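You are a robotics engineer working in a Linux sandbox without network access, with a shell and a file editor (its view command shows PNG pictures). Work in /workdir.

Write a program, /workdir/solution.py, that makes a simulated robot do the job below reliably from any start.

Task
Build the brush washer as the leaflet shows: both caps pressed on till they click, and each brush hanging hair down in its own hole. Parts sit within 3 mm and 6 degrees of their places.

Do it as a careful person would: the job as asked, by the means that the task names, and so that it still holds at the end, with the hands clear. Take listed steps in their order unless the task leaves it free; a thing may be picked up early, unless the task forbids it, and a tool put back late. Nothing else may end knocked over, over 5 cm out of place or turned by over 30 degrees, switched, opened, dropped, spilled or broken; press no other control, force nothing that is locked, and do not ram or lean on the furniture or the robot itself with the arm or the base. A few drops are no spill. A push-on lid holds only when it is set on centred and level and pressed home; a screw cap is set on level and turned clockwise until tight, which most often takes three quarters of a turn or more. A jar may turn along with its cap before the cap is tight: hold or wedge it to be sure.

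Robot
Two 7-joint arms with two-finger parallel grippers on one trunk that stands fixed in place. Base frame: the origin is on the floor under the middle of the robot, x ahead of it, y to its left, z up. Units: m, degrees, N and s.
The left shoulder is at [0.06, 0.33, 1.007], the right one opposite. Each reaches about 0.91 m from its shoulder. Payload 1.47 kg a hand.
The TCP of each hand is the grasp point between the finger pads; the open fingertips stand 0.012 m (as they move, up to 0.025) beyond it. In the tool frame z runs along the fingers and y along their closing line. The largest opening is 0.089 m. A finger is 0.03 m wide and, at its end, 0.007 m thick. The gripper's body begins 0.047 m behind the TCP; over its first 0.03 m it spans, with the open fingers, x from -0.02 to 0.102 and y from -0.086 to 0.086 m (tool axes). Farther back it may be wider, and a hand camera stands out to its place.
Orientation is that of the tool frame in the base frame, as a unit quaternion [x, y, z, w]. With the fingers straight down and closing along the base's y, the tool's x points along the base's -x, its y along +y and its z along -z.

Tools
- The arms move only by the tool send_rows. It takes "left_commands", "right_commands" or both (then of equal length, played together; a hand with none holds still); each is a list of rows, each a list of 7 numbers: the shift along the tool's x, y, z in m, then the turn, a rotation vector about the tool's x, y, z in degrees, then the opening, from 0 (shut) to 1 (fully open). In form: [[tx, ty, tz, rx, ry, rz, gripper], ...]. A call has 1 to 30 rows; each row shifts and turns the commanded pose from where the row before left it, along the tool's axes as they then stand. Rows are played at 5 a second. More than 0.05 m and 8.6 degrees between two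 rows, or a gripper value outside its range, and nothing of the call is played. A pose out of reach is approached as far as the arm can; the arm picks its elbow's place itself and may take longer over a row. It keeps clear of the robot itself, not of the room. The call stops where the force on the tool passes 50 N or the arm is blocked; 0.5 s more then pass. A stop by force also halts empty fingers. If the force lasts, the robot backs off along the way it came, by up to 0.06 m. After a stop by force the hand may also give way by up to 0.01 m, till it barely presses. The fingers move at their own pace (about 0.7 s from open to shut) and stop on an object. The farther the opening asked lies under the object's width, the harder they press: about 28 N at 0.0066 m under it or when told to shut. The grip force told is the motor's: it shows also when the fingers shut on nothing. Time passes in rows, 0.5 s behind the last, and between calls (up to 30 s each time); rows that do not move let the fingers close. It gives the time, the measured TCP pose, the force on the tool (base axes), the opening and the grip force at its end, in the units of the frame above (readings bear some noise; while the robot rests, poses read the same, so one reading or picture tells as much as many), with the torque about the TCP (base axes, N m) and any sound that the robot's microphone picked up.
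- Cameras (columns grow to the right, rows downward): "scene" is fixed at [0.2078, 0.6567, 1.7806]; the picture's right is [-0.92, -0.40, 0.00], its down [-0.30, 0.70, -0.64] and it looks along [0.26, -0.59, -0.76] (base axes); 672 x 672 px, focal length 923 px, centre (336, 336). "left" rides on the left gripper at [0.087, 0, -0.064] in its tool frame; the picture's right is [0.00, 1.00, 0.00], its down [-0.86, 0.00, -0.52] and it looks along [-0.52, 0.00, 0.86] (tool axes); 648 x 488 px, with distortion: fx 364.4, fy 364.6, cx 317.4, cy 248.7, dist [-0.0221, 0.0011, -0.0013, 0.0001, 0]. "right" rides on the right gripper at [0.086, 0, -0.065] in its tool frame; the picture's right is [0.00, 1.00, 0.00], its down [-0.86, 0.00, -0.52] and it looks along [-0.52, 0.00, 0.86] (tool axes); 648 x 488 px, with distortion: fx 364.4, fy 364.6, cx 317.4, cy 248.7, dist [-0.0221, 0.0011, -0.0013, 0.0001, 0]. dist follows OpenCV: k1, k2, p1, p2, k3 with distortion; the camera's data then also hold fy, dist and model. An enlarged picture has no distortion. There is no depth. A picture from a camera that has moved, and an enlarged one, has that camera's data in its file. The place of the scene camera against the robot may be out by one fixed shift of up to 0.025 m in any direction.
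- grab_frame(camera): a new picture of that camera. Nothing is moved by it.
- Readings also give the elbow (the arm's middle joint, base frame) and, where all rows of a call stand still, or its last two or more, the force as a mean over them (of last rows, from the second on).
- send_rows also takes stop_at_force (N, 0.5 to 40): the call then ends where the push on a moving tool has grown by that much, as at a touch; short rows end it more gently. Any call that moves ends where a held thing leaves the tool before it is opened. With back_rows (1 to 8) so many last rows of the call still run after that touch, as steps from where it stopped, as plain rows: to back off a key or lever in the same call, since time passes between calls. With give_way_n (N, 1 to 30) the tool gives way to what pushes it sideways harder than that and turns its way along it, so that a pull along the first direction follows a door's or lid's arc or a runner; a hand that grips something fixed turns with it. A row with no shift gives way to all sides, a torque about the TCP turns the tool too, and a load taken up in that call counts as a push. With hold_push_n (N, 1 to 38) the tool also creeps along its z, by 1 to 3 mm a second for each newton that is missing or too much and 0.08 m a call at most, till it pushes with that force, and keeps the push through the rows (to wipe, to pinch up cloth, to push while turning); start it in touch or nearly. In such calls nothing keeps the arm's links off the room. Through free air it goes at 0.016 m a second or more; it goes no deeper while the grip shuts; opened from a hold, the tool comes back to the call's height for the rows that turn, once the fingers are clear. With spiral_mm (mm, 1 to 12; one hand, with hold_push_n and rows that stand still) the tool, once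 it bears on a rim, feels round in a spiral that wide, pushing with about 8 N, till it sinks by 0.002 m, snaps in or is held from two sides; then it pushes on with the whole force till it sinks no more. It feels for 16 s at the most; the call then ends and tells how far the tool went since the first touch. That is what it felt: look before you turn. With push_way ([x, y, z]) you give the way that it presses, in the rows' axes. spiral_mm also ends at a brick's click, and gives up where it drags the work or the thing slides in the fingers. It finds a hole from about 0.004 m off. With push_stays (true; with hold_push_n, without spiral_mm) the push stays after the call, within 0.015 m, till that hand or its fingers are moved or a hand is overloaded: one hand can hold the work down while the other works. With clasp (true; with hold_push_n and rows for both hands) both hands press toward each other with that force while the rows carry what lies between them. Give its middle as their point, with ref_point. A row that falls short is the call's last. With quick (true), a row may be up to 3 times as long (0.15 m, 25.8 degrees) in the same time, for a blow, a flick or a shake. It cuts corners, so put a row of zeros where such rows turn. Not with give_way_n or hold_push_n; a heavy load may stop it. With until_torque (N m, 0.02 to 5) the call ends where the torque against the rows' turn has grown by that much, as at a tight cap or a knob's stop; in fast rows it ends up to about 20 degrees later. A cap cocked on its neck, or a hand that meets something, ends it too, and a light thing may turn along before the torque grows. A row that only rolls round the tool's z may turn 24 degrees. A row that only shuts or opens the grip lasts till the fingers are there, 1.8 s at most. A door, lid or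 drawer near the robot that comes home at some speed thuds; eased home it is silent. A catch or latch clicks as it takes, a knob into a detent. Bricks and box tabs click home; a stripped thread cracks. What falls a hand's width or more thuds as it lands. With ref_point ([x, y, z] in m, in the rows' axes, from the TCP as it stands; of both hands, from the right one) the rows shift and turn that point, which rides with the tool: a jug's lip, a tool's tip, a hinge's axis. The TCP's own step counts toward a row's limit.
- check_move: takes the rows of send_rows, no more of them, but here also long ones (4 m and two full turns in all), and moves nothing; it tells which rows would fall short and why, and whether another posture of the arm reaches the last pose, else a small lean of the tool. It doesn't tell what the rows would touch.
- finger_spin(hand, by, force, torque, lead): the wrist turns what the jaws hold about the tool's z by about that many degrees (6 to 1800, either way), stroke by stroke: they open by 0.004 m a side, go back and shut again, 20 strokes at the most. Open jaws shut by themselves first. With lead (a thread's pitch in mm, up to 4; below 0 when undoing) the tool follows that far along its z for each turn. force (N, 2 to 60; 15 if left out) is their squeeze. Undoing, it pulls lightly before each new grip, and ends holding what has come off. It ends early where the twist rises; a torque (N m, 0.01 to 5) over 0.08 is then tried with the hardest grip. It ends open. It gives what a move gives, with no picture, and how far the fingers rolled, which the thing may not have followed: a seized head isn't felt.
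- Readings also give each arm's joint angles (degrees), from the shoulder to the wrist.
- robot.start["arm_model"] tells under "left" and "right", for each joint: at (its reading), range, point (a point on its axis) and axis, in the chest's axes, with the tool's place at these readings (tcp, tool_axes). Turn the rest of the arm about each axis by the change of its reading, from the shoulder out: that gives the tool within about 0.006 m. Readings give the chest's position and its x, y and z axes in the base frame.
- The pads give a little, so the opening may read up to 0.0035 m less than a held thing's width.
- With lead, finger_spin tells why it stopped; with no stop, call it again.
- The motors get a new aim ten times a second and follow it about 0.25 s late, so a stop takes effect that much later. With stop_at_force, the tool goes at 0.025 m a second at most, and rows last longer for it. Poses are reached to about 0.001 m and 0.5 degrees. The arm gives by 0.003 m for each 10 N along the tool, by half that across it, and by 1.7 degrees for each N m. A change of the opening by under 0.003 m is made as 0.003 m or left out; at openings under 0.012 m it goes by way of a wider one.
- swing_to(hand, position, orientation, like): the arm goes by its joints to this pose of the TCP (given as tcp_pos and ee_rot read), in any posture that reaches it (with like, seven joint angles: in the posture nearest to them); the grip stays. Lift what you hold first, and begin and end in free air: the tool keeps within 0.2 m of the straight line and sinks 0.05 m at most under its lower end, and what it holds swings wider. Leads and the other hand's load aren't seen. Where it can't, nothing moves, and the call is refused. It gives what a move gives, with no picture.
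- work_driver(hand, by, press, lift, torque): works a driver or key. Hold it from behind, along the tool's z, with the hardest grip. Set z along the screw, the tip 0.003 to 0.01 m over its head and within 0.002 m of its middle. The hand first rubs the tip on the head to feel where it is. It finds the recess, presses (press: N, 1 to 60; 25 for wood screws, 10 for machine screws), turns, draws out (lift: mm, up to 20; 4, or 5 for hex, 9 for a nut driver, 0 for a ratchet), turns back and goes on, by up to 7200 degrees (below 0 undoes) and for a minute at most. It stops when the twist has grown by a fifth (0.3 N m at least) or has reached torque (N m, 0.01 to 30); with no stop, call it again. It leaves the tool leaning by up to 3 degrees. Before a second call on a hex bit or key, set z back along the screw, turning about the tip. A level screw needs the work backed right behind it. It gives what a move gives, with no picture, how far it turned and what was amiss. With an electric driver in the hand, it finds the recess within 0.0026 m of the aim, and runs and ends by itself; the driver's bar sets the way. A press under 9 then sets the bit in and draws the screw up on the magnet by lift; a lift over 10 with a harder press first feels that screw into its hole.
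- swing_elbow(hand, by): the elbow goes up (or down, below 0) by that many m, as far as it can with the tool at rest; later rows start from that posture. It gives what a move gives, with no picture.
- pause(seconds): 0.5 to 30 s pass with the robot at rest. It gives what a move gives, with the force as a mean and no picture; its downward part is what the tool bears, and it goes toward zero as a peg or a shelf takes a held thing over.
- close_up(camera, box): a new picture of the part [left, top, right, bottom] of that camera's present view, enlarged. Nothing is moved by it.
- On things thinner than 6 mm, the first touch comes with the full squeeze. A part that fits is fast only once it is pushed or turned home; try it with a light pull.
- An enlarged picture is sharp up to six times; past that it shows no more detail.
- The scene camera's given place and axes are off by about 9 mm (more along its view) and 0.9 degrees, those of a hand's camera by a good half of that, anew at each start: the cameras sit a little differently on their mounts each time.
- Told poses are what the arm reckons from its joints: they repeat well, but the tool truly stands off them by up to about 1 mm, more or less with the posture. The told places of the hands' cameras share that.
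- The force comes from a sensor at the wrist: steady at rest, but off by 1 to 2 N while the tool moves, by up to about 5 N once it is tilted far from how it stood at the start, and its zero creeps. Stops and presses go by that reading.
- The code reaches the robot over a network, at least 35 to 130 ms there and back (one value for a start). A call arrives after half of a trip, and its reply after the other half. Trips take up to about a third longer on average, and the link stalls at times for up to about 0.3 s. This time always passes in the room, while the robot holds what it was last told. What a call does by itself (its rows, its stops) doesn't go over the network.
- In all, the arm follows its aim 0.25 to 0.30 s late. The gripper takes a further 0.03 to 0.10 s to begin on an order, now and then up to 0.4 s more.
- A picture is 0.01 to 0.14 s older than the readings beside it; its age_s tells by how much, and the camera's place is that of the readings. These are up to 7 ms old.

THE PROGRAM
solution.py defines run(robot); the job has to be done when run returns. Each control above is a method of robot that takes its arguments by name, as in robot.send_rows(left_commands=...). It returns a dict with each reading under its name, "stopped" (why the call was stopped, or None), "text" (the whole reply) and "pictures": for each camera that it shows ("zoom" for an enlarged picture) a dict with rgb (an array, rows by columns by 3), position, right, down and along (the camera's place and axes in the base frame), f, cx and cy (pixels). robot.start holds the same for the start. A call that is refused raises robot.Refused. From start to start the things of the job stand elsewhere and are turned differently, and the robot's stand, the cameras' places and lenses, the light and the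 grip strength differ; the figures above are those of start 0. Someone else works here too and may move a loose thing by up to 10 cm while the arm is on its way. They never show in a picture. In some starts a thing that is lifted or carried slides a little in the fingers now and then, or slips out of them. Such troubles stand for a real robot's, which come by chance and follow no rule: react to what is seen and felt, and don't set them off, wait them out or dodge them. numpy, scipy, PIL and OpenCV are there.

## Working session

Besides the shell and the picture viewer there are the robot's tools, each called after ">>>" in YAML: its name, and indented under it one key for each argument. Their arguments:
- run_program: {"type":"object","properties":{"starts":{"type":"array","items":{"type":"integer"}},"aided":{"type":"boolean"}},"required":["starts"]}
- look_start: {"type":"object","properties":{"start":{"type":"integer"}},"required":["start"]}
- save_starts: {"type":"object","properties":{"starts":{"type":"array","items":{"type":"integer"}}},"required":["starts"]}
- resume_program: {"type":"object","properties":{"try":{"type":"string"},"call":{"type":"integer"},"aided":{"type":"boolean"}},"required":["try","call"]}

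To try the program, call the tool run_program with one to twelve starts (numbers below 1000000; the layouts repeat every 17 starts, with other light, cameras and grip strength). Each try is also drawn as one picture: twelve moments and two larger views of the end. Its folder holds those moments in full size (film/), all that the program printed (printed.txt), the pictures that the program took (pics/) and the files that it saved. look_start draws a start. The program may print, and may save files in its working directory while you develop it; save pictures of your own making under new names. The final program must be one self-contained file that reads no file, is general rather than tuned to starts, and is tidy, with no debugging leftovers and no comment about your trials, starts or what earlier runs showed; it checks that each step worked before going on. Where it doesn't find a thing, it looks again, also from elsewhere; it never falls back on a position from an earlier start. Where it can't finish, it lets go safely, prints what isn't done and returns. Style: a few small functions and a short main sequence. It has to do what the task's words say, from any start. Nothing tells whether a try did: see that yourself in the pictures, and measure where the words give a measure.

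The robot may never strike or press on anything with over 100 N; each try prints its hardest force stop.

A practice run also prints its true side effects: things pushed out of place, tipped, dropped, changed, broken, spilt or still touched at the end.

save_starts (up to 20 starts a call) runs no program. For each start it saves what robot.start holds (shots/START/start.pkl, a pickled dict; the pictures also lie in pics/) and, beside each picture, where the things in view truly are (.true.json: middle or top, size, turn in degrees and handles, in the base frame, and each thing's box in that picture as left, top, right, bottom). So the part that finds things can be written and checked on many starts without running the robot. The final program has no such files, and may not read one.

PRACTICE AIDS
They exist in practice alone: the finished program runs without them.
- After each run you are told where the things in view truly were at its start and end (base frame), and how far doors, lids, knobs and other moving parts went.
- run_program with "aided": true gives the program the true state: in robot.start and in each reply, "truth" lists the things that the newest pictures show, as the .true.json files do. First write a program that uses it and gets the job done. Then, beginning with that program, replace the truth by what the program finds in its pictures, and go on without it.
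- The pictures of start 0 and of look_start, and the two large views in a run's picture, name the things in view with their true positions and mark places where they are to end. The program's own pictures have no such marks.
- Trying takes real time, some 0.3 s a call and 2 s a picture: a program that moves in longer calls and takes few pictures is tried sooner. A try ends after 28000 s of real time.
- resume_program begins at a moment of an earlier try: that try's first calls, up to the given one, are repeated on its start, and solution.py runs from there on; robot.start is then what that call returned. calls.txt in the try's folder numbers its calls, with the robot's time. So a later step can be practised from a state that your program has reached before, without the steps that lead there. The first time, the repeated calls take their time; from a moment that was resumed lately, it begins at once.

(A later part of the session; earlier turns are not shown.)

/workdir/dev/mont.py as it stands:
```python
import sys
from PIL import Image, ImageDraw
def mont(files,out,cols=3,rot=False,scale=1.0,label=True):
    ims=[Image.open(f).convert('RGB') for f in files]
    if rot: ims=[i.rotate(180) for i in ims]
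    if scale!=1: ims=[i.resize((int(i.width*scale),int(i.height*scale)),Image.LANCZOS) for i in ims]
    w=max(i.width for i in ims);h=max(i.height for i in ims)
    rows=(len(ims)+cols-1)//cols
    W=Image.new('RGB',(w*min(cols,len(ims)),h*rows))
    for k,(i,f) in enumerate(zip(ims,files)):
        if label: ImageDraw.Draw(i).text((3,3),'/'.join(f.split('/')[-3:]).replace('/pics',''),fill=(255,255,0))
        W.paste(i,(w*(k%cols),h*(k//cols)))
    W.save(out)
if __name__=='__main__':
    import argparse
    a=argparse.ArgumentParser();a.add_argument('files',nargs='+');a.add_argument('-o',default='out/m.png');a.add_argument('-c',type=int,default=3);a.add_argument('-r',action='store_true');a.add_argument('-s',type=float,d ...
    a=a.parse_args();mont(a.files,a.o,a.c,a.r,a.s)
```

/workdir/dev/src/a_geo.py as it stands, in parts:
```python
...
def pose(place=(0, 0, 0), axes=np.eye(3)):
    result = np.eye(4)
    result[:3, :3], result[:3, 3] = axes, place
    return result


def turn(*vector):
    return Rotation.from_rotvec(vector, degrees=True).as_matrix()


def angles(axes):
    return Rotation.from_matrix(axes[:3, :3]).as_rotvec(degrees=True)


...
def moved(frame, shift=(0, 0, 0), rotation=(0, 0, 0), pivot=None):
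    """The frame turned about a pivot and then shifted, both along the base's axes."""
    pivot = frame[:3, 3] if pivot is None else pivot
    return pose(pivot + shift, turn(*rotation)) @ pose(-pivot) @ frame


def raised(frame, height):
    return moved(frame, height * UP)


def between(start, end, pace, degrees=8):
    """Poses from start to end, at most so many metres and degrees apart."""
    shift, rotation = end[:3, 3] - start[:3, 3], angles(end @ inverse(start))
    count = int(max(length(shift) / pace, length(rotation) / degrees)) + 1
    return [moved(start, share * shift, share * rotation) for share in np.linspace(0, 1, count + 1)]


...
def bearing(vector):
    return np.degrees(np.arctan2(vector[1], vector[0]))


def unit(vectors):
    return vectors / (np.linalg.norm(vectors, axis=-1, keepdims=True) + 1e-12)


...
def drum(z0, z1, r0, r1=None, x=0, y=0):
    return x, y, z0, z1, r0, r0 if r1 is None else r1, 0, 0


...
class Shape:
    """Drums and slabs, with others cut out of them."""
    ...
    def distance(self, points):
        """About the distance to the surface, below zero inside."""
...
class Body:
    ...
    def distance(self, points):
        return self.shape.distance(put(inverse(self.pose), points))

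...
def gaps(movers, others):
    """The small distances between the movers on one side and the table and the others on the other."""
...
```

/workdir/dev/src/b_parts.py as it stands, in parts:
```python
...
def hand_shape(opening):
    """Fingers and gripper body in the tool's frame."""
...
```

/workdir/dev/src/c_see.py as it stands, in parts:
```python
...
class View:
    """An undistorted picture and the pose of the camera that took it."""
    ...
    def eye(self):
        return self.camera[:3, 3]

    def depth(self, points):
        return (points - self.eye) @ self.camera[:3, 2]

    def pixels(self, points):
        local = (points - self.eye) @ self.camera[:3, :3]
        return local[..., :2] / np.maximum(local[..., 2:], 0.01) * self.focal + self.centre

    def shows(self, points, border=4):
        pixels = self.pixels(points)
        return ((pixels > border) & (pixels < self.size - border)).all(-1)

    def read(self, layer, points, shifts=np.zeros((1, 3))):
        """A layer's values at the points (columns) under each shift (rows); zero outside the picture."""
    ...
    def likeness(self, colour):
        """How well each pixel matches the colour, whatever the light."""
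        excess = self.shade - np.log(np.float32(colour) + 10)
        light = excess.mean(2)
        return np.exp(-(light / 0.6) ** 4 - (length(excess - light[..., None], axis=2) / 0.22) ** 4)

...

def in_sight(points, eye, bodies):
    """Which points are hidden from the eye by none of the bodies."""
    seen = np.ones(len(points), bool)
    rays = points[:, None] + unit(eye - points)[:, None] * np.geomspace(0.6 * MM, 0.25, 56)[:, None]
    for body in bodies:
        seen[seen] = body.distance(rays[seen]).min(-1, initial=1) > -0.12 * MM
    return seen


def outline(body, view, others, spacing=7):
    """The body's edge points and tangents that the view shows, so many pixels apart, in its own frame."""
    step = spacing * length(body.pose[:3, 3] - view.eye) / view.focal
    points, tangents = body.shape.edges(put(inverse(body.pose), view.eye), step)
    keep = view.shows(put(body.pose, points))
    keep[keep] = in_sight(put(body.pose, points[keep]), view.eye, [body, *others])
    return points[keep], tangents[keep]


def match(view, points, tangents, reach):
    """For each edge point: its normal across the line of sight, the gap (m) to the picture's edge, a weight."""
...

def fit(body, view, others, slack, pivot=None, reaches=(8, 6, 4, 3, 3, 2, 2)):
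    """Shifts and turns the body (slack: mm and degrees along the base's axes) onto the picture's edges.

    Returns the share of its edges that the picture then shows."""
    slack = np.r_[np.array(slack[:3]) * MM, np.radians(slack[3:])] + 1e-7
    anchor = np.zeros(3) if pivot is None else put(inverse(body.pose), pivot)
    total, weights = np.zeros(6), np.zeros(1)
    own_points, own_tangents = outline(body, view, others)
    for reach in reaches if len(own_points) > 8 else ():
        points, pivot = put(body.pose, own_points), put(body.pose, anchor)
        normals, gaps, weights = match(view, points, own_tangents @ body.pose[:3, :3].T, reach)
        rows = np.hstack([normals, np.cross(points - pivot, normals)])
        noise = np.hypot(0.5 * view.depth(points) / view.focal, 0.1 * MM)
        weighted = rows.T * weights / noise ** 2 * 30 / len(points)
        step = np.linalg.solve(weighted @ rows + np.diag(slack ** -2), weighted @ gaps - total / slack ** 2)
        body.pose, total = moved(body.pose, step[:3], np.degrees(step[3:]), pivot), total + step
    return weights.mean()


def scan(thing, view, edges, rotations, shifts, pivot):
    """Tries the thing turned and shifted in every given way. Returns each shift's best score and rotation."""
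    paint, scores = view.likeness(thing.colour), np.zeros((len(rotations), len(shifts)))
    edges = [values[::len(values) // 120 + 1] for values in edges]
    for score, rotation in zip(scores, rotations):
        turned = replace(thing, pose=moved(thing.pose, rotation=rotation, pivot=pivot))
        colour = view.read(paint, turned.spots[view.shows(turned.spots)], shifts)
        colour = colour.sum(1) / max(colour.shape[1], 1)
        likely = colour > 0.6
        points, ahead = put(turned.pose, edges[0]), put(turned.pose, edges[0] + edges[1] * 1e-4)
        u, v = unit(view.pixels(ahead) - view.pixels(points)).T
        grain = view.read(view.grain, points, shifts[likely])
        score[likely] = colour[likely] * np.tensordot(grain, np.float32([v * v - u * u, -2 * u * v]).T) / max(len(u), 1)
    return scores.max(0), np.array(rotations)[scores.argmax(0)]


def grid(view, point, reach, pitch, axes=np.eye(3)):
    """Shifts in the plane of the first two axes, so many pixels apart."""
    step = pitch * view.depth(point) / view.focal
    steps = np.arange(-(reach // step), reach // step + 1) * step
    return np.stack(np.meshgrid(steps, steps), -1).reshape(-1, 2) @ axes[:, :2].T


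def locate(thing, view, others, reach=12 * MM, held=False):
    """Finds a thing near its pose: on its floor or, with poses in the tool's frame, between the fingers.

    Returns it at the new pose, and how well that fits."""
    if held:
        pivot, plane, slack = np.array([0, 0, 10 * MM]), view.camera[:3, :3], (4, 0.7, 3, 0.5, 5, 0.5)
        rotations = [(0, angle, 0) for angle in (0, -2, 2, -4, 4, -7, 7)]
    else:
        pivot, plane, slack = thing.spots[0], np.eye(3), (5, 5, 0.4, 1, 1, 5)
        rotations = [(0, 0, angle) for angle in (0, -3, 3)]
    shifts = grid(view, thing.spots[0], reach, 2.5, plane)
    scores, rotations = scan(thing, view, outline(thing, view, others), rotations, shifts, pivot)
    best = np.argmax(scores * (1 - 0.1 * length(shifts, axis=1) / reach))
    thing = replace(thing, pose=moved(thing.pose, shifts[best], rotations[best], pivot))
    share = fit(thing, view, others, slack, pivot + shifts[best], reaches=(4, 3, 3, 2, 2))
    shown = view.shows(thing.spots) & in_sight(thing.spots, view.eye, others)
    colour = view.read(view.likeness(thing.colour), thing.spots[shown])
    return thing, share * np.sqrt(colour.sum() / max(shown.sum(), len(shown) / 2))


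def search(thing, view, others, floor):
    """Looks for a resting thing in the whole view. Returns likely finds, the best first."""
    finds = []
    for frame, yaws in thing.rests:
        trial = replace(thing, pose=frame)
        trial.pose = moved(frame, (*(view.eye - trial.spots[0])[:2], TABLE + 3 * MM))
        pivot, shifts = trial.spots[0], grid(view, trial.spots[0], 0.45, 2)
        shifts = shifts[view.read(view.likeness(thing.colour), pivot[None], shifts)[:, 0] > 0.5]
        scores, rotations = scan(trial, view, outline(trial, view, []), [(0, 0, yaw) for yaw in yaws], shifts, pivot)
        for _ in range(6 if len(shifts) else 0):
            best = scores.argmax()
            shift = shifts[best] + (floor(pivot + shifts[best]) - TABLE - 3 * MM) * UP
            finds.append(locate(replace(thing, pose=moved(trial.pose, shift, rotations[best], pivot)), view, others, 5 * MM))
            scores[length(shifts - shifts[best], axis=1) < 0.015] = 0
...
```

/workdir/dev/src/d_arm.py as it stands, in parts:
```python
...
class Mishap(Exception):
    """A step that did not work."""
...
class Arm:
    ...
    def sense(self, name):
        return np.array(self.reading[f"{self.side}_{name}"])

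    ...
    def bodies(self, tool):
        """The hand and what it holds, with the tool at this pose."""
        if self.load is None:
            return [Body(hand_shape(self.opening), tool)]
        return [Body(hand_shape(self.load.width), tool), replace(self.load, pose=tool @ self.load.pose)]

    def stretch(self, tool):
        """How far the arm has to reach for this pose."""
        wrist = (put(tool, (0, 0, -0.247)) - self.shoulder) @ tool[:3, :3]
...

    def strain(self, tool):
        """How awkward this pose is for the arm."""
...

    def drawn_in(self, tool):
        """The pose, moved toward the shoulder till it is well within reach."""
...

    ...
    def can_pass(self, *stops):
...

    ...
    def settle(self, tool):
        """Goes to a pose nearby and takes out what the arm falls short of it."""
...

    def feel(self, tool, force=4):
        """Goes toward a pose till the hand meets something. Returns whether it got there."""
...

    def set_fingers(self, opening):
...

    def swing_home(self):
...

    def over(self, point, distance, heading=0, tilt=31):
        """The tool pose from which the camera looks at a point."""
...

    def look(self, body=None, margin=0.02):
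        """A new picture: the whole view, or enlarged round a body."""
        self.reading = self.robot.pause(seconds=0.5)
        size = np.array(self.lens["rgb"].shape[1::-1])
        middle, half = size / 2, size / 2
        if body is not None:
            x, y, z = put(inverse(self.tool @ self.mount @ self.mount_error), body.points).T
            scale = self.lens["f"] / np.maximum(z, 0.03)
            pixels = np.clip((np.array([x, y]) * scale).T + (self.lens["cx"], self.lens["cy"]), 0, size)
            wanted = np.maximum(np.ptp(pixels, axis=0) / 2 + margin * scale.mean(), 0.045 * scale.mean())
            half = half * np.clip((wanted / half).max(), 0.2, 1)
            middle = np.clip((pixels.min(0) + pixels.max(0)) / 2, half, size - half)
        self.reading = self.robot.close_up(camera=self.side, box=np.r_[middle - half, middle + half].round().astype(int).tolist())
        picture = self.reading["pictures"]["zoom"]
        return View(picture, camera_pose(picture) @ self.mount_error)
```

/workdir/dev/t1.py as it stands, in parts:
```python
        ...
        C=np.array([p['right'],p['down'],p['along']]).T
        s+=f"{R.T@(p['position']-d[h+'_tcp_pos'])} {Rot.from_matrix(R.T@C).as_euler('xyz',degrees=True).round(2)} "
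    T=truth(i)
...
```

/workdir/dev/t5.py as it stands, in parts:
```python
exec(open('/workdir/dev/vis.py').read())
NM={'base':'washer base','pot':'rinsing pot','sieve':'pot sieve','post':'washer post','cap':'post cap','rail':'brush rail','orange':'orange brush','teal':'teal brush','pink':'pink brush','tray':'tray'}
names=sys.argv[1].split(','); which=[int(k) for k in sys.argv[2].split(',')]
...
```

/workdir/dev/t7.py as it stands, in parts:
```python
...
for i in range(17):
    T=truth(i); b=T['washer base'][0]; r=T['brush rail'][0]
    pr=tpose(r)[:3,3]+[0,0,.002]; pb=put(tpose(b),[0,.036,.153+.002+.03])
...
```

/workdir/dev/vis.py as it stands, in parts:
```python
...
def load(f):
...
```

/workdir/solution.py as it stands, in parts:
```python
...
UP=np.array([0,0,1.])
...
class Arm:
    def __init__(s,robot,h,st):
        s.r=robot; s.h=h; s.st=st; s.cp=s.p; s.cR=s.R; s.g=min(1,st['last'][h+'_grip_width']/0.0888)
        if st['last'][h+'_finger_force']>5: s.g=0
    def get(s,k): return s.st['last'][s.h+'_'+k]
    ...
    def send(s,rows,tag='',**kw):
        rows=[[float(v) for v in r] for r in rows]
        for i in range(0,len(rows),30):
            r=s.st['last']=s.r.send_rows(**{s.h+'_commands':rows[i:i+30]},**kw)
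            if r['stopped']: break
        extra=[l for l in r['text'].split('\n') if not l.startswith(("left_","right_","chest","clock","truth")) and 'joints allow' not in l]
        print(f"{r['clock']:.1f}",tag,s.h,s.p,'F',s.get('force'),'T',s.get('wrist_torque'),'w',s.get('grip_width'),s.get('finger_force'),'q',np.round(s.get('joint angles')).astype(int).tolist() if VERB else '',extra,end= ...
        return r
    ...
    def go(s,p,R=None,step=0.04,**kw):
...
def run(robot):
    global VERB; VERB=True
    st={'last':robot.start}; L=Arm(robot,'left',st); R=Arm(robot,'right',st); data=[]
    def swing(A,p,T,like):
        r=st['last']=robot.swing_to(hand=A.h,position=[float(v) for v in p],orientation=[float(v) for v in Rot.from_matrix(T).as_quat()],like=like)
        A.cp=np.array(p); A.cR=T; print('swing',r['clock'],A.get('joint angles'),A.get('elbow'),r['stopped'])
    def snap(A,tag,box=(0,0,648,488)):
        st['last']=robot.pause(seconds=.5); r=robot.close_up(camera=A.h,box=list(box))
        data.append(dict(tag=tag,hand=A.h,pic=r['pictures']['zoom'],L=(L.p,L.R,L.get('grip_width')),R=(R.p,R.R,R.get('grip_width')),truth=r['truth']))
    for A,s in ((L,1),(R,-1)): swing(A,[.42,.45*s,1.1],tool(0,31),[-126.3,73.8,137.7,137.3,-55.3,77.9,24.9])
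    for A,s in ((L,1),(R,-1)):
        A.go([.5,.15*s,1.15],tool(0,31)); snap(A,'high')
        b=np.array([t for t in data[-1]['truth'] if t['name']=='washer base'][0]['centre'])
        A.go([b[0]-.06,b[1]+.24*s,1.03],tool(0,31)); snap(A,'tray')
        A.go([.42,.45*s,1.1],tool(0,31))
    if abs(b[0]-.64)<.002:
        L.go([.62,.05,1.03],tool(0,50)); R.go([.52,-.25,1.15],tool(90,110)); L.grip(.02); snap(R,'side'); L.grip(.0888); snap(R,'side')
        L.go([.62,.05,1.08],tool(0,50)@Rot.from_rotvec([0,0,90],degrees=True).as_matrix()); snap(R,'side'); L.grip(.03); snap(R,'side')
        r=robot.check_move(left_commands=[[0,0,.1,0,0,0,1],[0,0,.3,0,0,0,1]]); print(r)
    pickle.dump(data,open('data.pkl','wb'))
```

```bash
cd /workdir; python3 - <<'E'
s=open('dev/src/c_see.py').read()
s=s[:s.index('def scan(')]
s+='''def grid(view, point, reach, pitch, axes=np.eye(3)):
    """Shifts in the plane of the first two axes, so many pixels apart."""
    step = pitch * view.depth(point) / view.focal
    steps = np.arange(-(reach // step), reach // step + 1) * step
    return np.stack(np.meshgrid(steps, steps), -1).reshape(-1, 2) @ axes[:, :2].T


def scan(thing, view, others, frames, shifts, paint=None):
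    """Tries the thing in each frame under each shift. Returns each shift's best score and frame."""
    points, tangents = (values[::len(values) // 120 + 1] for values in outline(thing, view, others))
    scores = np.zeros((len(frames), len(shifts)))
    for score, frame in zip(scores, frames):
        score[:] = 1 if paint is None else view.read(paint, replace(thing, pose=frame).spots, shifts).mean(1)
        score[score < 0.6] = 0
        u, v = unit(view.pixels(put(frame, points + tangents * 1e-4)) - view.pixels(put(frame, points))).T
        grain = view.read(view.grain, put(frame, points), shifts[score > 0])
        score[score > 0] *= np.tensordot(grain, np.float32([v * v - u * u, -2 * u * v]).T) / max(len(u), 1)
    return scores.max(0), np.array(frames)[scores.argmax(0)]


def locate(thing, view, others, reach=12 * MM, held=False):
    """Finds a thing near its pose: on its floor or, with poses in the tool's frame, between the fingers.

    Returns it at the new pose, and how well that fits."""
    if held:
        pivot, plane, slack = np.array([0, 0, 10 * MM]), view.camera[:3, :3], (4, 0.7, 3, 0.5, 5, 0.5)
        rotations = [(0, angle, 0) for angle in (0, -2, 2, -4, 4, -7, 7)]
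    else:
        pivot, plane, slack = thing.spots[0], np.eye(3), (5, 5, 0.4, 1, 1, 5)
        rotations = [(0, 0, angle) for angle in (0, -3, 3)]
    shifts = grid(view, thing.spots[0], reach, 2.5, plane)
    scores, frames = scan(thing, view, others, [moved(thing.pose, 0, turned, pivot) for turned in rotations], shifts)
    best = np.argmax(scores * (1 - 0.1 * length(shifts, axis=1) / reach))
    thing = replace(thing, pose=moved(frames[best], shifts[best]))
    share = fit(thing, view, others, slack, pivot + shifts[best])
    colour = view.read(view.likeness(thing.colour), thing.spots[in_sight(thing.spots, view, others)])
    return thing, share * (np.sqrt(colour.mean()) if colour.size else 1)


def search(thing, view, others, floor):
    """Looks for a resting thing in the whole view. Returns the likely finds, the best first."""
    finds, paint = [], view.likeness(thing.colour)
    for frame, yaws in thing.rests:
        trial = replace(thing, pose=frame)
        trial.pose = moved(frame, (*(view.eye - trial.spots[0])[:2], TABLE + 3 * MM))
        pivot = trial.spots[0]
        shifts = grid(view, pivot, 0.45, 2)
        shifts = shifts[view.read(paint, pivot[None], shifts)[:, 0] > 0.5]
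        scores, frames = scan(trial, view, [], [moved(trial.pose, 0, (0, 0, yaw), pivot) for yaw in yaws], shifts, paint)
        for _ in range(6 if len(shifts) else 0):
            best = scores.argmax()
            lift = floor(pivot + shifts[best]) - TABLE - 3 * MM
            guess = replace(thing, pose=moved(frames[best], shifts[best] + lift * UP))
            if in_sight(guess.spots, view, others).mean() > 0.5:
                finds.append(locate(guess, view, others, 5 * MM))
            scores[length(shifts - shifts[best], axis=1) < 0.015] = 0
    return [find for find, score in sorted(finds, key=lambda find: -find[1]) if score > 0.35]
'''
s=s.replace('''def in_sight(points, eye, bodies):
    """Which points are hidden from the eye by none of the bodies."""
    seen = np.ones(len(points), bool)
    rays = points[:, None] + unit(eye - points)[:, None] * np.geomspace(0.6 * MM, 0.25, 56)[:, None]
    for body in bodies:
        seen[seen] = body.distance(rays[seen]).min(-1, initial=1) > -0.12 * MM
    return seen
''','''def in_sight(points, view, bodies):
    """Which points are in the picture and hidden by none of the bodies."""
    seen = view.shows(points)
    steps = np.minimum(np.geomspace(0.6 * MM, 0.25, 56), length(view.eye - points, axis=1)[:, None])
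    rays = points[:, None] + unit(view.eye - points)[:, None] * steps[..., None]
    for body in bodies:
        seen[seen] = body.distance(rays[seen]).min(-1, initial=1) > -0.12 * MM
    return seen
''')
s=s.replace('''    keep = view.shows(put(body.pose, points))
    keep[keep] = in_sight(put(body.pose, points[keep]), view.eye, [body, *others])
''','''    keep = in_sight(put(body.pose, points), view, [body, *others])
''')
s=s.replace("pivot=None, reaches=(8, 6, 4, 3, 3, 2, 2))","pivot=None, reaches=(4, 3, 3, 2, 2))")
open('dev/src/c_see.py','w').write(s)
E
cat > dev/src/e_job.py <<'E'


# ---------------------------------------------------------------- the bench: what is where, and the way there

GOOD = 0.5


class Bench:
    def __init__(self, robot):
        self.arms = [Arm(robot, "left"), Arm(robot, "right")]
        self.base, self.trays, self.parts = kit()

    def things(self, but=None):
        """All whose pose is known and that no hand holds."""
        held = [arm.load for arm in self.arms]
        return [thing for thing in (self.base, *self.trays, *self.parts)
                if thing.pose is not None and thing is not but and thing not in held]

    def floor(self, point):
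        decks = [(self.base, 12 * MM)] + [(tray, 4 * MM) for tray in self.trays]
        return TABLE + max([0] + [deck for thing, deck in decks if thing.pose is not None
                                  and thing.distance([*point[:2], TABLE + deck * 0.6]) < 0])

    def update(self, thing, frame):
        if thing is self.base:
            for part in self.parts:
                if part.built:
                    part.pose = frame @ inverse(thing.pose) @ part.pose
        thing.pose = frame

    def place(self, part):
        return self.base.pose @ part.seat

    def travel(self, arm, goal, margin=0.02):
        """Goes up, across and down, as high as it takes to pass everything."""
        start, things = arm.tool, self.things()
        for height in max(start[2, 3], goal[2, 3]) + np.arange(0, 0.3, 0.015):
            ends = [arm.drawn_in(raised(end, height - end[2, 3])) for end in (start, goal)]
            if all(gaps([*arm.bodies(tool), Body(CAMERA, tool)], things).min() > margin
                   for tool in between(*ends, 0.03, 15)):
                return arm.go(*ends, goal)
        raise Mishap(f"the {arm.side} arm has no free way")

    def go_home(self, arm):
        self.travel(arm, arm.home)
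        if abs(arm.sense("joint angles") - HOME_JOINTS).max() > 15:
            arm.swing_home()

    def sight(self, arm, thing, guess=None, part_of=None):
        """Takes a close look at where a thing should be. Returns whether it is there."""
        guess = guess or thing
        view = arm.look(part_of or guess)
        found, score = locate(guess, view, arm.bodies(arm.tool) + self.things(but=thing))
        if score > GOOD:
            self.update(thing, found.pose)
        return score > GOOD

    def find(self, arm, things, near):
        """Looks for things round a point, and then from other places over the table."""
        spots = sorted(product((0.48, 0.66), np.linspace(-0.44, 0.44, 5), (TABLE,)), key=lambda spot: length(spot - near))
        for spot in [near, *(spot for spot in np.array(spots) if abs(spot - arm.shoulder)[1] < 0.6)]:
            self.travel(arm, arm.over(np.array([*spot[:2], TABLE]), 0.42))
            view, missing = arm.look(), []
            for thing in things:
                floor = self.floor if isinstance(thing, Part) else lambda point: TABLE
                finds = search(thing, view, arm.bodies(arm.tool) + self.things(but=thing), floor)
                if not any(self.sight(arm, thing, find) for find in finds[:3]):
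                    missing.append(thing)
            things = missing
            if not things:
                return
        raise Mishap(f"the {things[0].name} is nowhere to be seen")


def calibrate(bench, arm):
    """Works out how the camera really sits on the hand, from views of the base from several sides."""
    base, seen = bench.base, []
    for heading, tilt in ((0, 31), (40, 40), (-40, 40)):
        bench.travel(arm, arm.over(base.pose[:3, 3], 0.32, heading, tilt))
        view, others = arm.look(base, 0.03), arm.bodies(arm.tool)
        found, _ = locate(base, view, others, 0.02)
        for _ in range(2):
            share = fit(found, view, others, (5, 5, 5, 1, 1, 1), reaches=(6, 4, 3, 2, 2))
        if share < GOOD:
            raise Mishap("the base is not where it was")
        seen.append((view.camera @ inverse(arm.mount_error), inverse(view.camera) @ found.pose))

    def solution(x):
        return pose(x[:3] * MM, turn(*x[3:6])), pose((*x[6:8] * MM, TABLE), turn(0, 0, x[8]))

    def misfit(x):
        error, true = solution(x)
        misses = [inverse(true) @ camera @ error @ relative for camera, relative in seen]
        return np.r_[x[:3] / 4, x[3:6] / 0.5,
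                     np.ravel([np.r_[miss[:3, 3] / (0.5 * MM), angles(miss) / (0.2, 0.2, 0.12)] for miss in misses])]

    best = least_squares(misfit, np.r_[np.zeros(6), base.pose[:2, 3] / MM, bearing(base.pose[:, 0])])
    if abs(best.fun).max() > 6:
        raise Mishap("the views of the base do not agree")
    arm.mount_error, base.pose = solution(best.x)


# ---------------------------------------------------------------- moving a part

def crowding(bench, part, tool):
    """How close the open hand comes to other things on its way down to this pose."""
    hand, things = [hand_shape(part.opening), CAMERA], bench.things(but=part)
    near = np.concatenate([gaps([Body(shape, raised(tool, up)) for shape in hand], things) for up in (0, 0.025)])
    return np.exp(-near.clip(-0.01) / (3 * MM)).sum() / 10 + 100 * (near.min() < -1 * MM)


def easiest(bench, arm, part, grip, frame, turns, above):
    """The costs of holding a part in this frame, for the best of its turns."""
    tools = [frame @ turned @ inverse(grip) for turned in turns]
    costs = [(max(arm.strain(tool), arm.strain(raised(tool, above))), index) for index, tool in enumerate(tools)
             if max(arm.stretch(tool), arm.stretch(raised(tool, above))) < REACH and tool[2, 2] < 0.1]
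    costs = [(cost + crowding(bench, part, tools[index]), index) for cost, index in sorted(costs)[:6] if cost < 40]
    return [(cost, turns[index]) for cost, index in sorted(costs)[:2]]


def plan(bench, part):
    """Chooses the arm, the grip, and how the hand is turned when it takes the part and when it sets it."""
    options, turns = [], [turned @ roll for turned in part.symmetry for roll in part.rolls]
    for arm, (rank, grip) in product(bench.arms, enumerate(part.grips)):
        takes = easiest(bench, arm, part, grip, part.pose, turns, 0.02)
        sets = easiest(bench, arm, part, grip, bench.place(part), part.symmetry, part.stroke + 0.005) if takes else []
        options += [(a + b + rank, arm, grip, take, put_on) for (a, take), (b, put_on) in product(takes, sets)]
    for cost, arm, grip, take, put_on in sorted(options, key=lambda option: option[0])[:6]:
        start, goal = part.pose @ take @ inverse(grip), bench.place(part) @ put_on @ inverse(grip)
        high = [arm.drawn_in(raised(tool, 0.1)) for tool in (start, goal)]
        if cost < 100 and arm.can_pass(high[0], start, *high, goal):
            part.seat = part.seat @ put_on
            return arm, grip, take
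    raise Mishap(f"no hand can reach the {part.name}")


def pick(bench, arm, part, grip, take):
    def grasp(height=0):
        return raised(part.pose @ take @ inverse(grip), height)

    bench.travel(arm, arm.drawn_in(grasp(0.1)))
    for height in (0.1, 0.03):
        if not bench.sight(arm, part):
            bench.find(arm, [part], part.pose[:3, 3])
            raise Mishap(f"the {part.name} had been moved")
        if height > 0.05:
            arm.opening = part.opening
            arm.go(arm.drawn_in(grasp(0.07)), grasp(0.03))
    arm.settle(grasp(0.02))
    arm.feel(grasp())
    arm.set_fingers(0)
    if abs(arm.sense("grip_width") - part.width) > 0.004:
        raise Mishap(f"the fingers missed the {part.name}")
    part.pose, arm.load = inverse(arm.tool) @ grasp() @ grip, part
    part.pose = moved(part.pose, (0, -put(part.pose, put(inverse(grip), (0, 0, 0.01)))[1], 0))
    arm.go(raised(arm.tool, 0.02), pace=0.015)


def measure_grip(arm):
    """Looks at how the part sits between the fingers."""
    part = arm.load
    view = arm.look(arm.bodies(arm.tool)[1], 0.01)
    view.camera = inverse(arm.tool) @ view.camera
    found, score = locate(part, view, arm.bodies(pose())[:1], 6 * MM, held=True)
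    if score > GOOD:
        part.pose = found.pose


def aim(bench, arm):
    """Looks at what takes the held part. Returns the part's pose when it is on that."""
    part, points, shifts = arm.load, [], []
    for taker in part.on:
        for _ in range(2):
            goal = raised(bench.place(part), part.stroke)
            point = goal[:3, 3] if len(part.on) == 1 else put(bench.place(taker), (0, 0, 0.159))
            tool = goal @ inverse(part.pose)
            left = -unit(tool[:3, 1] * (1, 1, 0))
            stand = 0.012 * UP - part.aside[0] * np.cross(left, UP) + part.aside[1] * left
            bench.travel(arm, arm.drawn_in(moved(tool, stand + (point - goal[:3, 3]) * (0.5, 0.5, 0))))
            if bench.sight(arm, taker, part_of=Body(SPOT if taker is not bench.base else AREA, pose(point))):
                break
            bench.find(arm, [bench.base], bench.base.pose[:3, 3])
        else:
            raise Mishap(f"the {taker.name} is not in its place")
        points.append(point)
        shifts.append(0 * point if taker is bench.base else put(taker.pose @ inverse(bench.place(taker)), point) - point)
    yaw = bearing(points[0] + shifts[0] - points[-1] - shifts[-1]) - bearing(points[0] - points[-1])
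    return moved(bench.place(part), np.mean(shifts, 0) * (1, 1, 0), (0, 0, yaw))


SPOT, AREA = Shape([drum(0, 1, 20)]), Shape([drum(0, 1, 55)])


def insert(bench, arm):
    part = arm.load
    for nudge in ((0, 0), (0, 0), (1.3, 0), (-1.3, 0), (0, 1.3), (0, -1.3)):
        goal = moved(aim(bench, arm), (*np.array(nudge) * MM, 0))
        measure_grip(arm)
        tool = goal @ inverse(part.pose)
        bench.travel(arm, raised(tool, part.stroke + 0.006), margin=0.003)
        arm.settle(raised(tool, part.stroke + 0.003))
        arm.feel(raised(tool, -0.004))
        if arm.tool[2, 3] - tool[2, 3] < 0.004:
            return
        arm.go(raised(tool, part.stroke + 0.012))
    raise Mishap(f"the {part.name} does not go in")


def press(bench, arm):
    """Pushes the held cap down till it clicks."""
    tool = bench.place(arm.load) @ inverse(arm.load.pose)
    for _ in range(25):
        arm.go(raised(tool, arm.tool[2, 3] - tool[2, 3] - 0.003))
        if "click" in arm.reading["text"] or arm.sense("force")[2] > 40:
            break
    while arm.sense("force")[2] > 3:
        arm.go(raised(tool, arm.tool[2, 3] - tool[2, 3] + min(arm.sense("force")[2] / 1500, 0.008)))


def release(bench, arm):
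    part, arm.load = arm.load, None
    part.pose = arm.tool @ part.pose
    arm.set_fingers(part.opening)
    arm.go(raised(arm.tool, 0.02), arm.drawn_in(raised(arm.tool, 0.075)))
    arm.set_fingers(WIDE)


def assemble(bench, part):
    arm, grip, take = plan(bench, part)
    pick(bench, arm, part, grip, take)
    insert(bench, arm)
    if part.shape is CAP:
        press(bench, arm)
    if part.shape in (RAIL, CAP):
        tool = bench.place(part) @ inverse(part.pose)
        arm.settle(raised(tool, arm.tool[2, 3] - tool[2, 3] + 0.5 * MM))
    release(bench, arm)
    part.built, part.pose = True, bench.place(part)
    bench.sight(arm, part)
    bench.go_home(arm)


def survey(bench):
    for arm in bench.arms:
        arm.swing_home()
    for arm, tray, side in zip(bench.arms, bench.trays, (1, -1)):
        if bench.base.pose is None:
            bench.find(arm, [bench.base], np.array([0.6, 0, TABLE]))
        calibrate(bench, arm)
        parts = [part for part in bench.parts if (part.shape in (RAIL, BRUSH)) == (side < 0)]
        bench.find(arm, [tray, *parts], bench.base.pose[:3, 3] + (0, 0.26 * side, 0))
        bench.go_home(arm)


def run(robot):
    bench = Bench(robot)
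    survey(bench)
    for part in bench.parts:
        assemble(bench, part)
E
cat > dev/harness.py <<'E'


# ======== dev harness
import time as _t, traceback as _tb, pickle as _pk, os as _os
np.set_printoptions(precision=1, suppress=True, linewidth=220)
_S = dict(n=0, truth=None, t0=_t.time(), clock=0)
_NM = {'base': 'washer base', 'pot': 'rinsing pot', 'sieve': 'pot sieve', 'post': 'washer post', 'cap': 'post cap', 'rail': 'brush rail'}
def LOG(*a):
    with open('log2.txt', 'a') as f: print(f"[{_S['n']} {_S['clock']:.0f}s]", *a, file=f)
class _Robot:
    def __init__(s, r): s.r = r; s.start = r.start; s.Refused = r.Refused
    def __getattr__(s, name):
        def call(**kw):
            r = getattr(s.r, name)(**kw); _S['n'] += 1; _S['clock'] = r.get('clock', _S['clock'])
            if r.get('truth'): _S['truth'] = r['truth']
            extra = [l for l in r['text'].split('\n') if not l.startswith(("left_", "right_", "chest", "clock", "truth")) and 'joints allow' not in l and l.strip()]
            if name in ('send_rows', 'swing_to'):
                h = kw.get('hand') or ('left' if 'left_commands' in kw else 'right')
                LOG('   ', name[:4], h[0], len(kw.get(h + '_commands', [])), np.array(r[h + '_tcp_pos']) * 1e3, 'F', r[h + '_force'], 'w', round(r[h + '_grip_width'] * 1e3, 1), 'q', np.round(r[h + '_joint angles']).astype(int).tolist() if len(kw.get(h + '_commands', [0] * 9)) > 6 else '', *[e[:200] for e in extra])
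            elif name == 'check_move': LOG('    check', r['text'][:200])
            return r
        return call
def _err(thing):
    if not _S['truth']: return ''
    h = {'base': 28, 'pot': 56, 'sieve': 74, 'post': 159, 'cap': 16, 'rail': 10, 'tray': 18}.get(thing.name, 174)
    c = put(thing.pose, (0, 0, h * MM / 2)); T = [t for t in _S['truth'] if t['name'].endswith(_NM.get(thing.name, thing.name))]
    if not T: return ''
    t = min(T, key=lambda t: length(t['centre'] - c)); return f"err {(c - t['centre']) * 1e3} tilt {t['tilt']}"
_view0 = View.__init__
def _vinit(s, picture, camera): _view0(s, picture, camera); s.rgb = picture['rgb']; s.picture = picture
View.__init__ = _vinit
_locate0, _search0 = locate, search
def _draw(view, b, others, name):
    im = view.rgb.astype(np.float32); im = (255 * (im / max(np.percentile(im, 98), 1)).clip(0, 1) ** .7).astype(np.uint8)
    P, T = outline(b, view, others)
    if len(P):
        P = put(b.pose, P); n, g, w = match(view, P, T @ b.pose[:3, :3].T, 2)
        for p, k in zip(view.pixels(P), w): cv2.circle(im, tuple((p * 16).astype(int).tolist()), 18, (int(255 * (1 - k)), int(255 * k), 0), -1, cv2.LINE_AA, 4)
    cv2.putText(im, name, (5, 20), 0, .7, (255, 255, 0), 2); cv2.imwrite('v' + name.replace(' ', '_') + '.jpg', im[..., ::-1])
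def _lite(b): return dict(blocks=b.shape.blocks, solids=b.shape.solids, pose=b.pose.copy(), name=getattr(b, 'name', 'hand'))
def locate(thing, view, others, *a, **k):
    found, score = _locate0(thing, view, others, *a, **k)
    if not _S.get('quiet'):
        d = (put(found.pose, (0, 0, 0)) - put(thing.pose, (0, 0, 0))) * 1e3
        LOG('  held' if k.get('held') else '  see', thing.name, f'{score:.2f}', 'at', found.pose[:3, 3] * 1e3, 'moved', d, angles(found.pose @ inverse(thing.pose)), _err(replace(found, pose=_S['tool'] @ found.pose) if k.get('held') else found))
        _draw(view, found, others, f"{_S['n']:03d} {thing.name}")
        with open('fits.pkl', 'ab') as f: _pk.dump(dict(n=_S['n'], pic=dict(view.picture, rgb=cv2.imencode('.png', view.rgb)[1]), camera=view.camera, thing=_lite(thing), found=found.pose, score=score, others=[_lite(o) for o in others], a=a, k=k), f)
    return found, score
def search(thing, *a):
    _S['quiet'] = True; t = _t.time(); r = _search0(thing, *a); _S['quiet'] = False
    LOG('  search', thing.name, f'{_t.time() - t:.1f}s', *[f.pose[:3, 3] * 1e3 for f in r]); return r
_look0 = Arm.look
def _look(s, *a): v = _look0(s, *a); _S['tool'] = s.tool; return v
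Arm.look = _look
_plan0 = plan
def plan(bench, part, *a):
    t = _t.time(); r = _plan0(bench, part, *a); arm, grip, take = r[:3]
    A, B = part.pose @ take @ inverse(grip), bench.place(part) @ inverse(grip)
    LOG('PLAN', part.name, arm.side, 'grip', [i for i, g in enumerate(part.grips) if g is grip], *[f'head {bearing(T[:3, 1]) + 90:.0f} roll {T[2, 1]:.2f} ext {arm.stretch(T):.3f} crowd {crowding(bench, part, T):.1f};' for T in (A, B)], f'{_t.time() - t:.1f}s'); return r
_cal0 = calibrate
def calibrate(bench, arm): _cal0(bench, arm); LOG('CAL', arm.mount_error[:3, 3] * 1e3, angles(arm.mount_error).round(2).tolist(), bench.base.pose[:3, 3] * 1e3, _err(bench.base))
def _minit(s, *a): Exception.__init__(s, *a); LOG('MISHAP', *a)
Mishap.__init__ = _minit
_run0 = run
def run(robot):
    try: _run0(_Robot(robot))
    except Exception: LOG(_tb.format_exc()); print(_tb.format_exc()[-600:])
    LOG('END real', round(_t.time() - _S['t0']), 'cpu', round(_t.process_time()))
E
cat > dev/mk.sh <<'E'
#!/bin/bash
# mk.sh [final]
cd /workdir
if [ "$1" = final ]; then cat dev/src/*.py > solution.py; else cat dev/src/*.py dev/harness.py $1 > solution.py; fi
python3 -c "import ast;ast.parse(open('solution.py').read())" && python3 -c "import solution" && wc -l solution.py
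E
chmod +x dev/mk.sh; dev/mk.sh
```

```text
911 solution.py
```

>>> run_program:
  starts: [5]
  aided: true

```text
start 5: the program ran to its end; ended at 14 s after 5 calls; force stops 0; side effects: none; picture: runs/013_start5/film.png
truly, at the start (base frame, m): washer base middle [0.64, -0.137, 0.774], turned -83.0 degrees; rinsing pot middle [0.592, 0.205, 0.792], turned -87.0 degrees; pot sieve middle [0.596, 0.115, 0.801], turned -87.0 degrees; washer post middle [0.682, 0.214, 0.845], turned -87.0 degrees; washer post middle [0.685, 0.154, 0.845], turned -87.0 degrees; brush rail middle [0.711, -0.422, 0.769], turned -91.0 degrees; orange brush middle [0.621, -0.423, 0.778], turned -1.0 degrees; teal brush middle [0.665, -0.423, 0.778], turned -1.0 degrees; pink brush middle [0.577, -0.422, 0.778], turned -1.0 degrees; post cap middle [0.688, 0.064, 0.772], turned -87.0 degrees; post cap middle [0.634, 0.062, 0.772], turned -87.0 degrees
truly, at the end (base frame, m): washer base middle [0.64, -0.137, 0.774], turned -83.0 degrees; rinsing pot middle [0.592, 0.205, 0.792], turned -87.0 degrees; pot sieve middle [0.596, 0.115, 0.801], turned -87.0 degrees; washer post middle [0.682, 0.214, 0.845], turned -87.0 degrees; washer post middle [0.685, 0.154, 0.845], turned -87.0 degrees; brush rail middle [0.711, -0.422, 0.769], turned -91.0 degrees; orange brush middle [0.621, -0.423, 0.778], turned -1.0 degrees; teal brush middle [0.665, -0.423, 0.778], turned -1.0 degrees; pink brush middle [0.577, -0.422, 0.778], turned -1.0 degrees; post cap middle [0.688, 0.064, 0.772], turned -87.0 degrees; post cap middle [0.634, 0.062, 0.772], turned -87.0 degrees; washer part tray middle [0.63, 0.142, 0.77], turned -87.0 degrees; washer leaflet middle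 [0.865, -0.105, 0.893], turned -90.0 degrees; hanging part tray middle [0.646, -0.421, 0.768], turned -91.0 degrees
7, in find
    view, missing = arm.look(), []
                    ~~~~~~~~^^
  File "solution.py", line 896, in _look
    def _look(s, *a): v = _look0(s, *a); _S['tool'] = s.tool; return v
                                                      ^^^^^^
  File "solution.py", line 498, in tool
    return pose(self.sense("tcp_pos"), Rotation.from_quat(self.sense("ee_rot")).as_matrix())
                ~~~~~~~~~~^^^^^^^^^^^
  File "solution.py", line 494, in sense
    return np.array(self.reading[f"{self.side}_{name}"])
                    ~~~~~~~~~~~~^^^^^^^^^^^^^^^^^^^^^^^
KeyError: 'left_tcp_pos'
```

```bash
cd /workdir; python3 - <<'E'
s=open('dev/src/d_arm.py').read()
s=s.replace('''        self.reading = self.robot.close_up(camera=self.side, box=np.r_[middle - half, middle + half].round().astype(int).tolist())
        picture = self.reading["pictures"]["zoom"]
''','''        box = np.r_[middle - half, middle + half].round().astype(int).tolist()
        picture = self.robot.close_up(camera=self.side, box=box)["pictures"]["zoom"]
''')
open('dev/src/d_arm.py','w').write(s)
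E
dev/mk.sh; wc -l dev/src/*
```

```text
911 solution.py
  181 dev/src/a_geo.py
  113 dev/src/b_parts.py
  170 dev/src/c_see.py
  120 dev/src/d_arm.py
  259 dev/src/e_job.py
  843 total
```

>>> run_program:
  starts: [5]
  aided: true

```text
start 5: the program ran to its end; ended at 28 s after 16 calls; force stops 0; side effects: none; picture: runs/014_start5/film.png
truly, at the start (base frame, m): washer base middle [0.64, -0.137, 0.774], turned -83.0 degrees; rinsing pot middle [0.592, 0.205, 0.792], turned -87.0 degrees; pot sieve middle [0.596, 0.115, 0.801], turned -87.0 degrees; washer post middle [0.682, 0.214, 0.845], turned -87.0 degrees; washer post middle [0.685, 0.154, 0.845], turned -87.0 degrees; brush rail middle [0.711, -0.422, 0.769], turned -91.0 degrees; orange brush middle [0.621, -0.423, 0.778], turned -1.0 degrees; teal brush middle [0.665, -0.423, 0.778], turned -1.0 degrees; pink brush middle [0.577, -0.422, 0.778], turned -1.0 degrees; post cap middle [0.688, 0.064, 0.772], turned -87.0 degrees; post cap middle [0.634, 0.062, 0.772], turned -87.0 degrees
truly, at the end (base frame, m): washer base middle [0.64, -0.137, 0.774], turned -83.0 degrees; rinsing pot middle [0.592, 0.205, 0.792], turned -87.0 degrees; pot sieve middle [0.596, 0.115, 0.801], turned -87.0 degrees; washer post middle [0.682, 0.214, 0.845], turned -87.0 degrees; washer post middle [0.685, 0.154, 0.845], turned -87.0 degrees; brush rail middle [0.711, -0.422, 0.769], turned -91.0 degrees; orange brush middle [0.621, -0.423, 0.778], turned -1.0 degrees; teal brush middle [0.665, -0.423, 0.778], turned -1.0 degrees; pink brush middle [0.577, -0.422, 0.778], turned -1.0 degrees; post cap middle [0.688, 0.064, 0.772], turned -87.0 degrees; post cap middle [0.634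, 0.062, 0.772], turned -87.0 degrees; washer leaflet middle [0.865, -0.105, 0.893], turned -90.0 degrees; washer part tray middle [0.63, 0.142, 0.77], turned -87.0 degrees; brush drawer middle [0.696, -0.06, 0.648], slid to 0.0 (shut 0.0, open 0.3); hanging part tray middle [0.646, -0.421, 0.768], turned -91.0 degrees
truly, parts that move: brush drawer slides from 0 (shut) to 300 (open) mm: 0 at the start, 0 to 0 on the way, 0 at the end

  File "solution.py", line 841, in run
    survey(bench)
    ~~~~~~^^^^^^^
  File "solution.py", line 833, in survey
    calibrate(bench, arm)
    ~~~~~~~~~^^^^^^^^^^^^
  File "solution.py", line 904, in calibrate
    def calibrate(bench, arm): _cal0(bench, arm); LOG('CAL', arm.mount_error[:3, 3] * 1e3, angles(arm.mount_error).round(2).tolist(), bench.base.pose[:3, 3] * 1e3, _err(bench.base))
                               ~~~~~^^^^^^^^^^^^
  File "solution.py", line 683, in calibrate
    raise Mishap("the views of the base do not agree")
<run_path>.Mishap: the views of the base do not agree
```

```bash
cd /workdir; cut -c1-220 runs/014_start5/log2.txt | head -150
```

```text
[1 4s]     swin l 0 [ 420.   449.6 1099.8] F [-0.4, -0.7, 0.1] w 88.7 q [-126, 74, 138, 137, -56, 78, 25]
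[2 9s]     swin r 0 [ 419.9 -450.3 1100.7] F [0.1, -0.3, -0.5] w 88.7 q [-126, 74, 138, 137, -55, 78, 25]
[3 13s]     send l 14 [ 563.4   19.1 1082.7] F [-0.6, -0.6, 0.6] w 88.7 q [-52, 28, 97, 108, -42, 48, 27]
[5 14s]   search base 0.8s [ 638.7 -136.2  760. ]
[7 16s]   see base 0.54 at [ 639.8 -137.6  759.9] moved [ 1.1 -1.4 -0.1] [ 0.6 -0.5 -0.1] err [-0.5 -0.6 -0.1] tilt 0
[8 18s]     send l 8 [ 608.2 -113.3  978.5] F [-0.3, -0.9, 0.8] w 88.7 q [-7, 43, 62, 89, -55, 44, 31]
[10 19s]   see base 0.50 at [ 639.7 -139.   759.4] moved [-0.1 -1.4 -0.5] [ 1.  -1.2 -0.2] err [-0.8 -2.3 -0.6] tilt 0
[11 22s]     send l 8 [ 567.1 -139.3  970.1] F [-0.3, -0.4, 0.6] w 88.7 q [17, 36, 45, 88, -70, 59, 89]
[13 23s]   see base 0.52 at [ 639.9 -138.8  759.8] moved [ 0.1 -1.2 -0.1] [ 0.9  1.1 -0.1] err [-0.1 -2.  -0.2] tilt 0
[14 27s]     send l 13 [624.9 -64.6 971. ] F [-0.3, -0.7, 0.3] w 88.7 q [-26, 64, 81, 91, -46, 44, -27]
[16 28s]   see base 0.50 at [ 638.3 -136.6  759.5] moved [-1.5  1.1 -0.3] [ 0.7 -1.  -0.4] err [-2.2  0.2 -0.5] tilt 0
[16 28s] MISHAP the views of the base do not agree
[16 28s] Traceback (most recent call last):
  File "solution.py", line 909, in run
    try: _run0(_Robot(robot))
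         ~~~~~^^^^^^^^^^^^^^^
  File "solution.py", line 841, in run
    survey(bench)
    ~~~~~~^^^^^^^
  File "solution.py", line 833, in survey
    calibrate(bench, arm)
    ~~~~~~~~~^^^^^^^^^^^^
  File "solution.py", line 904, in calibrate
    def calibrate(bench, arm): _cal0(bench, arm); LOG('CAL', arm.mount_error[:3, 3] * 1e3, angles(arm.mount_error).round(2).tolist(), bench.base.pose[:3, 3] * 1e3, _err(bench.base))
                               ~~~~~^^^^^^^^^^^^
  File "solution.py", line 683, in calibrate
    raise Mishap("the views of the base do not agree")
<run_path>.Mishap: the views of the base do not agree

[16 28s] END real 29 cpu 2
```

```bash
cd /workdir; python3 dev/mont.py runs/014_start5/v0*.jpg -c 2 -s 1 -o out/a.png
```

```text
(no output)
```

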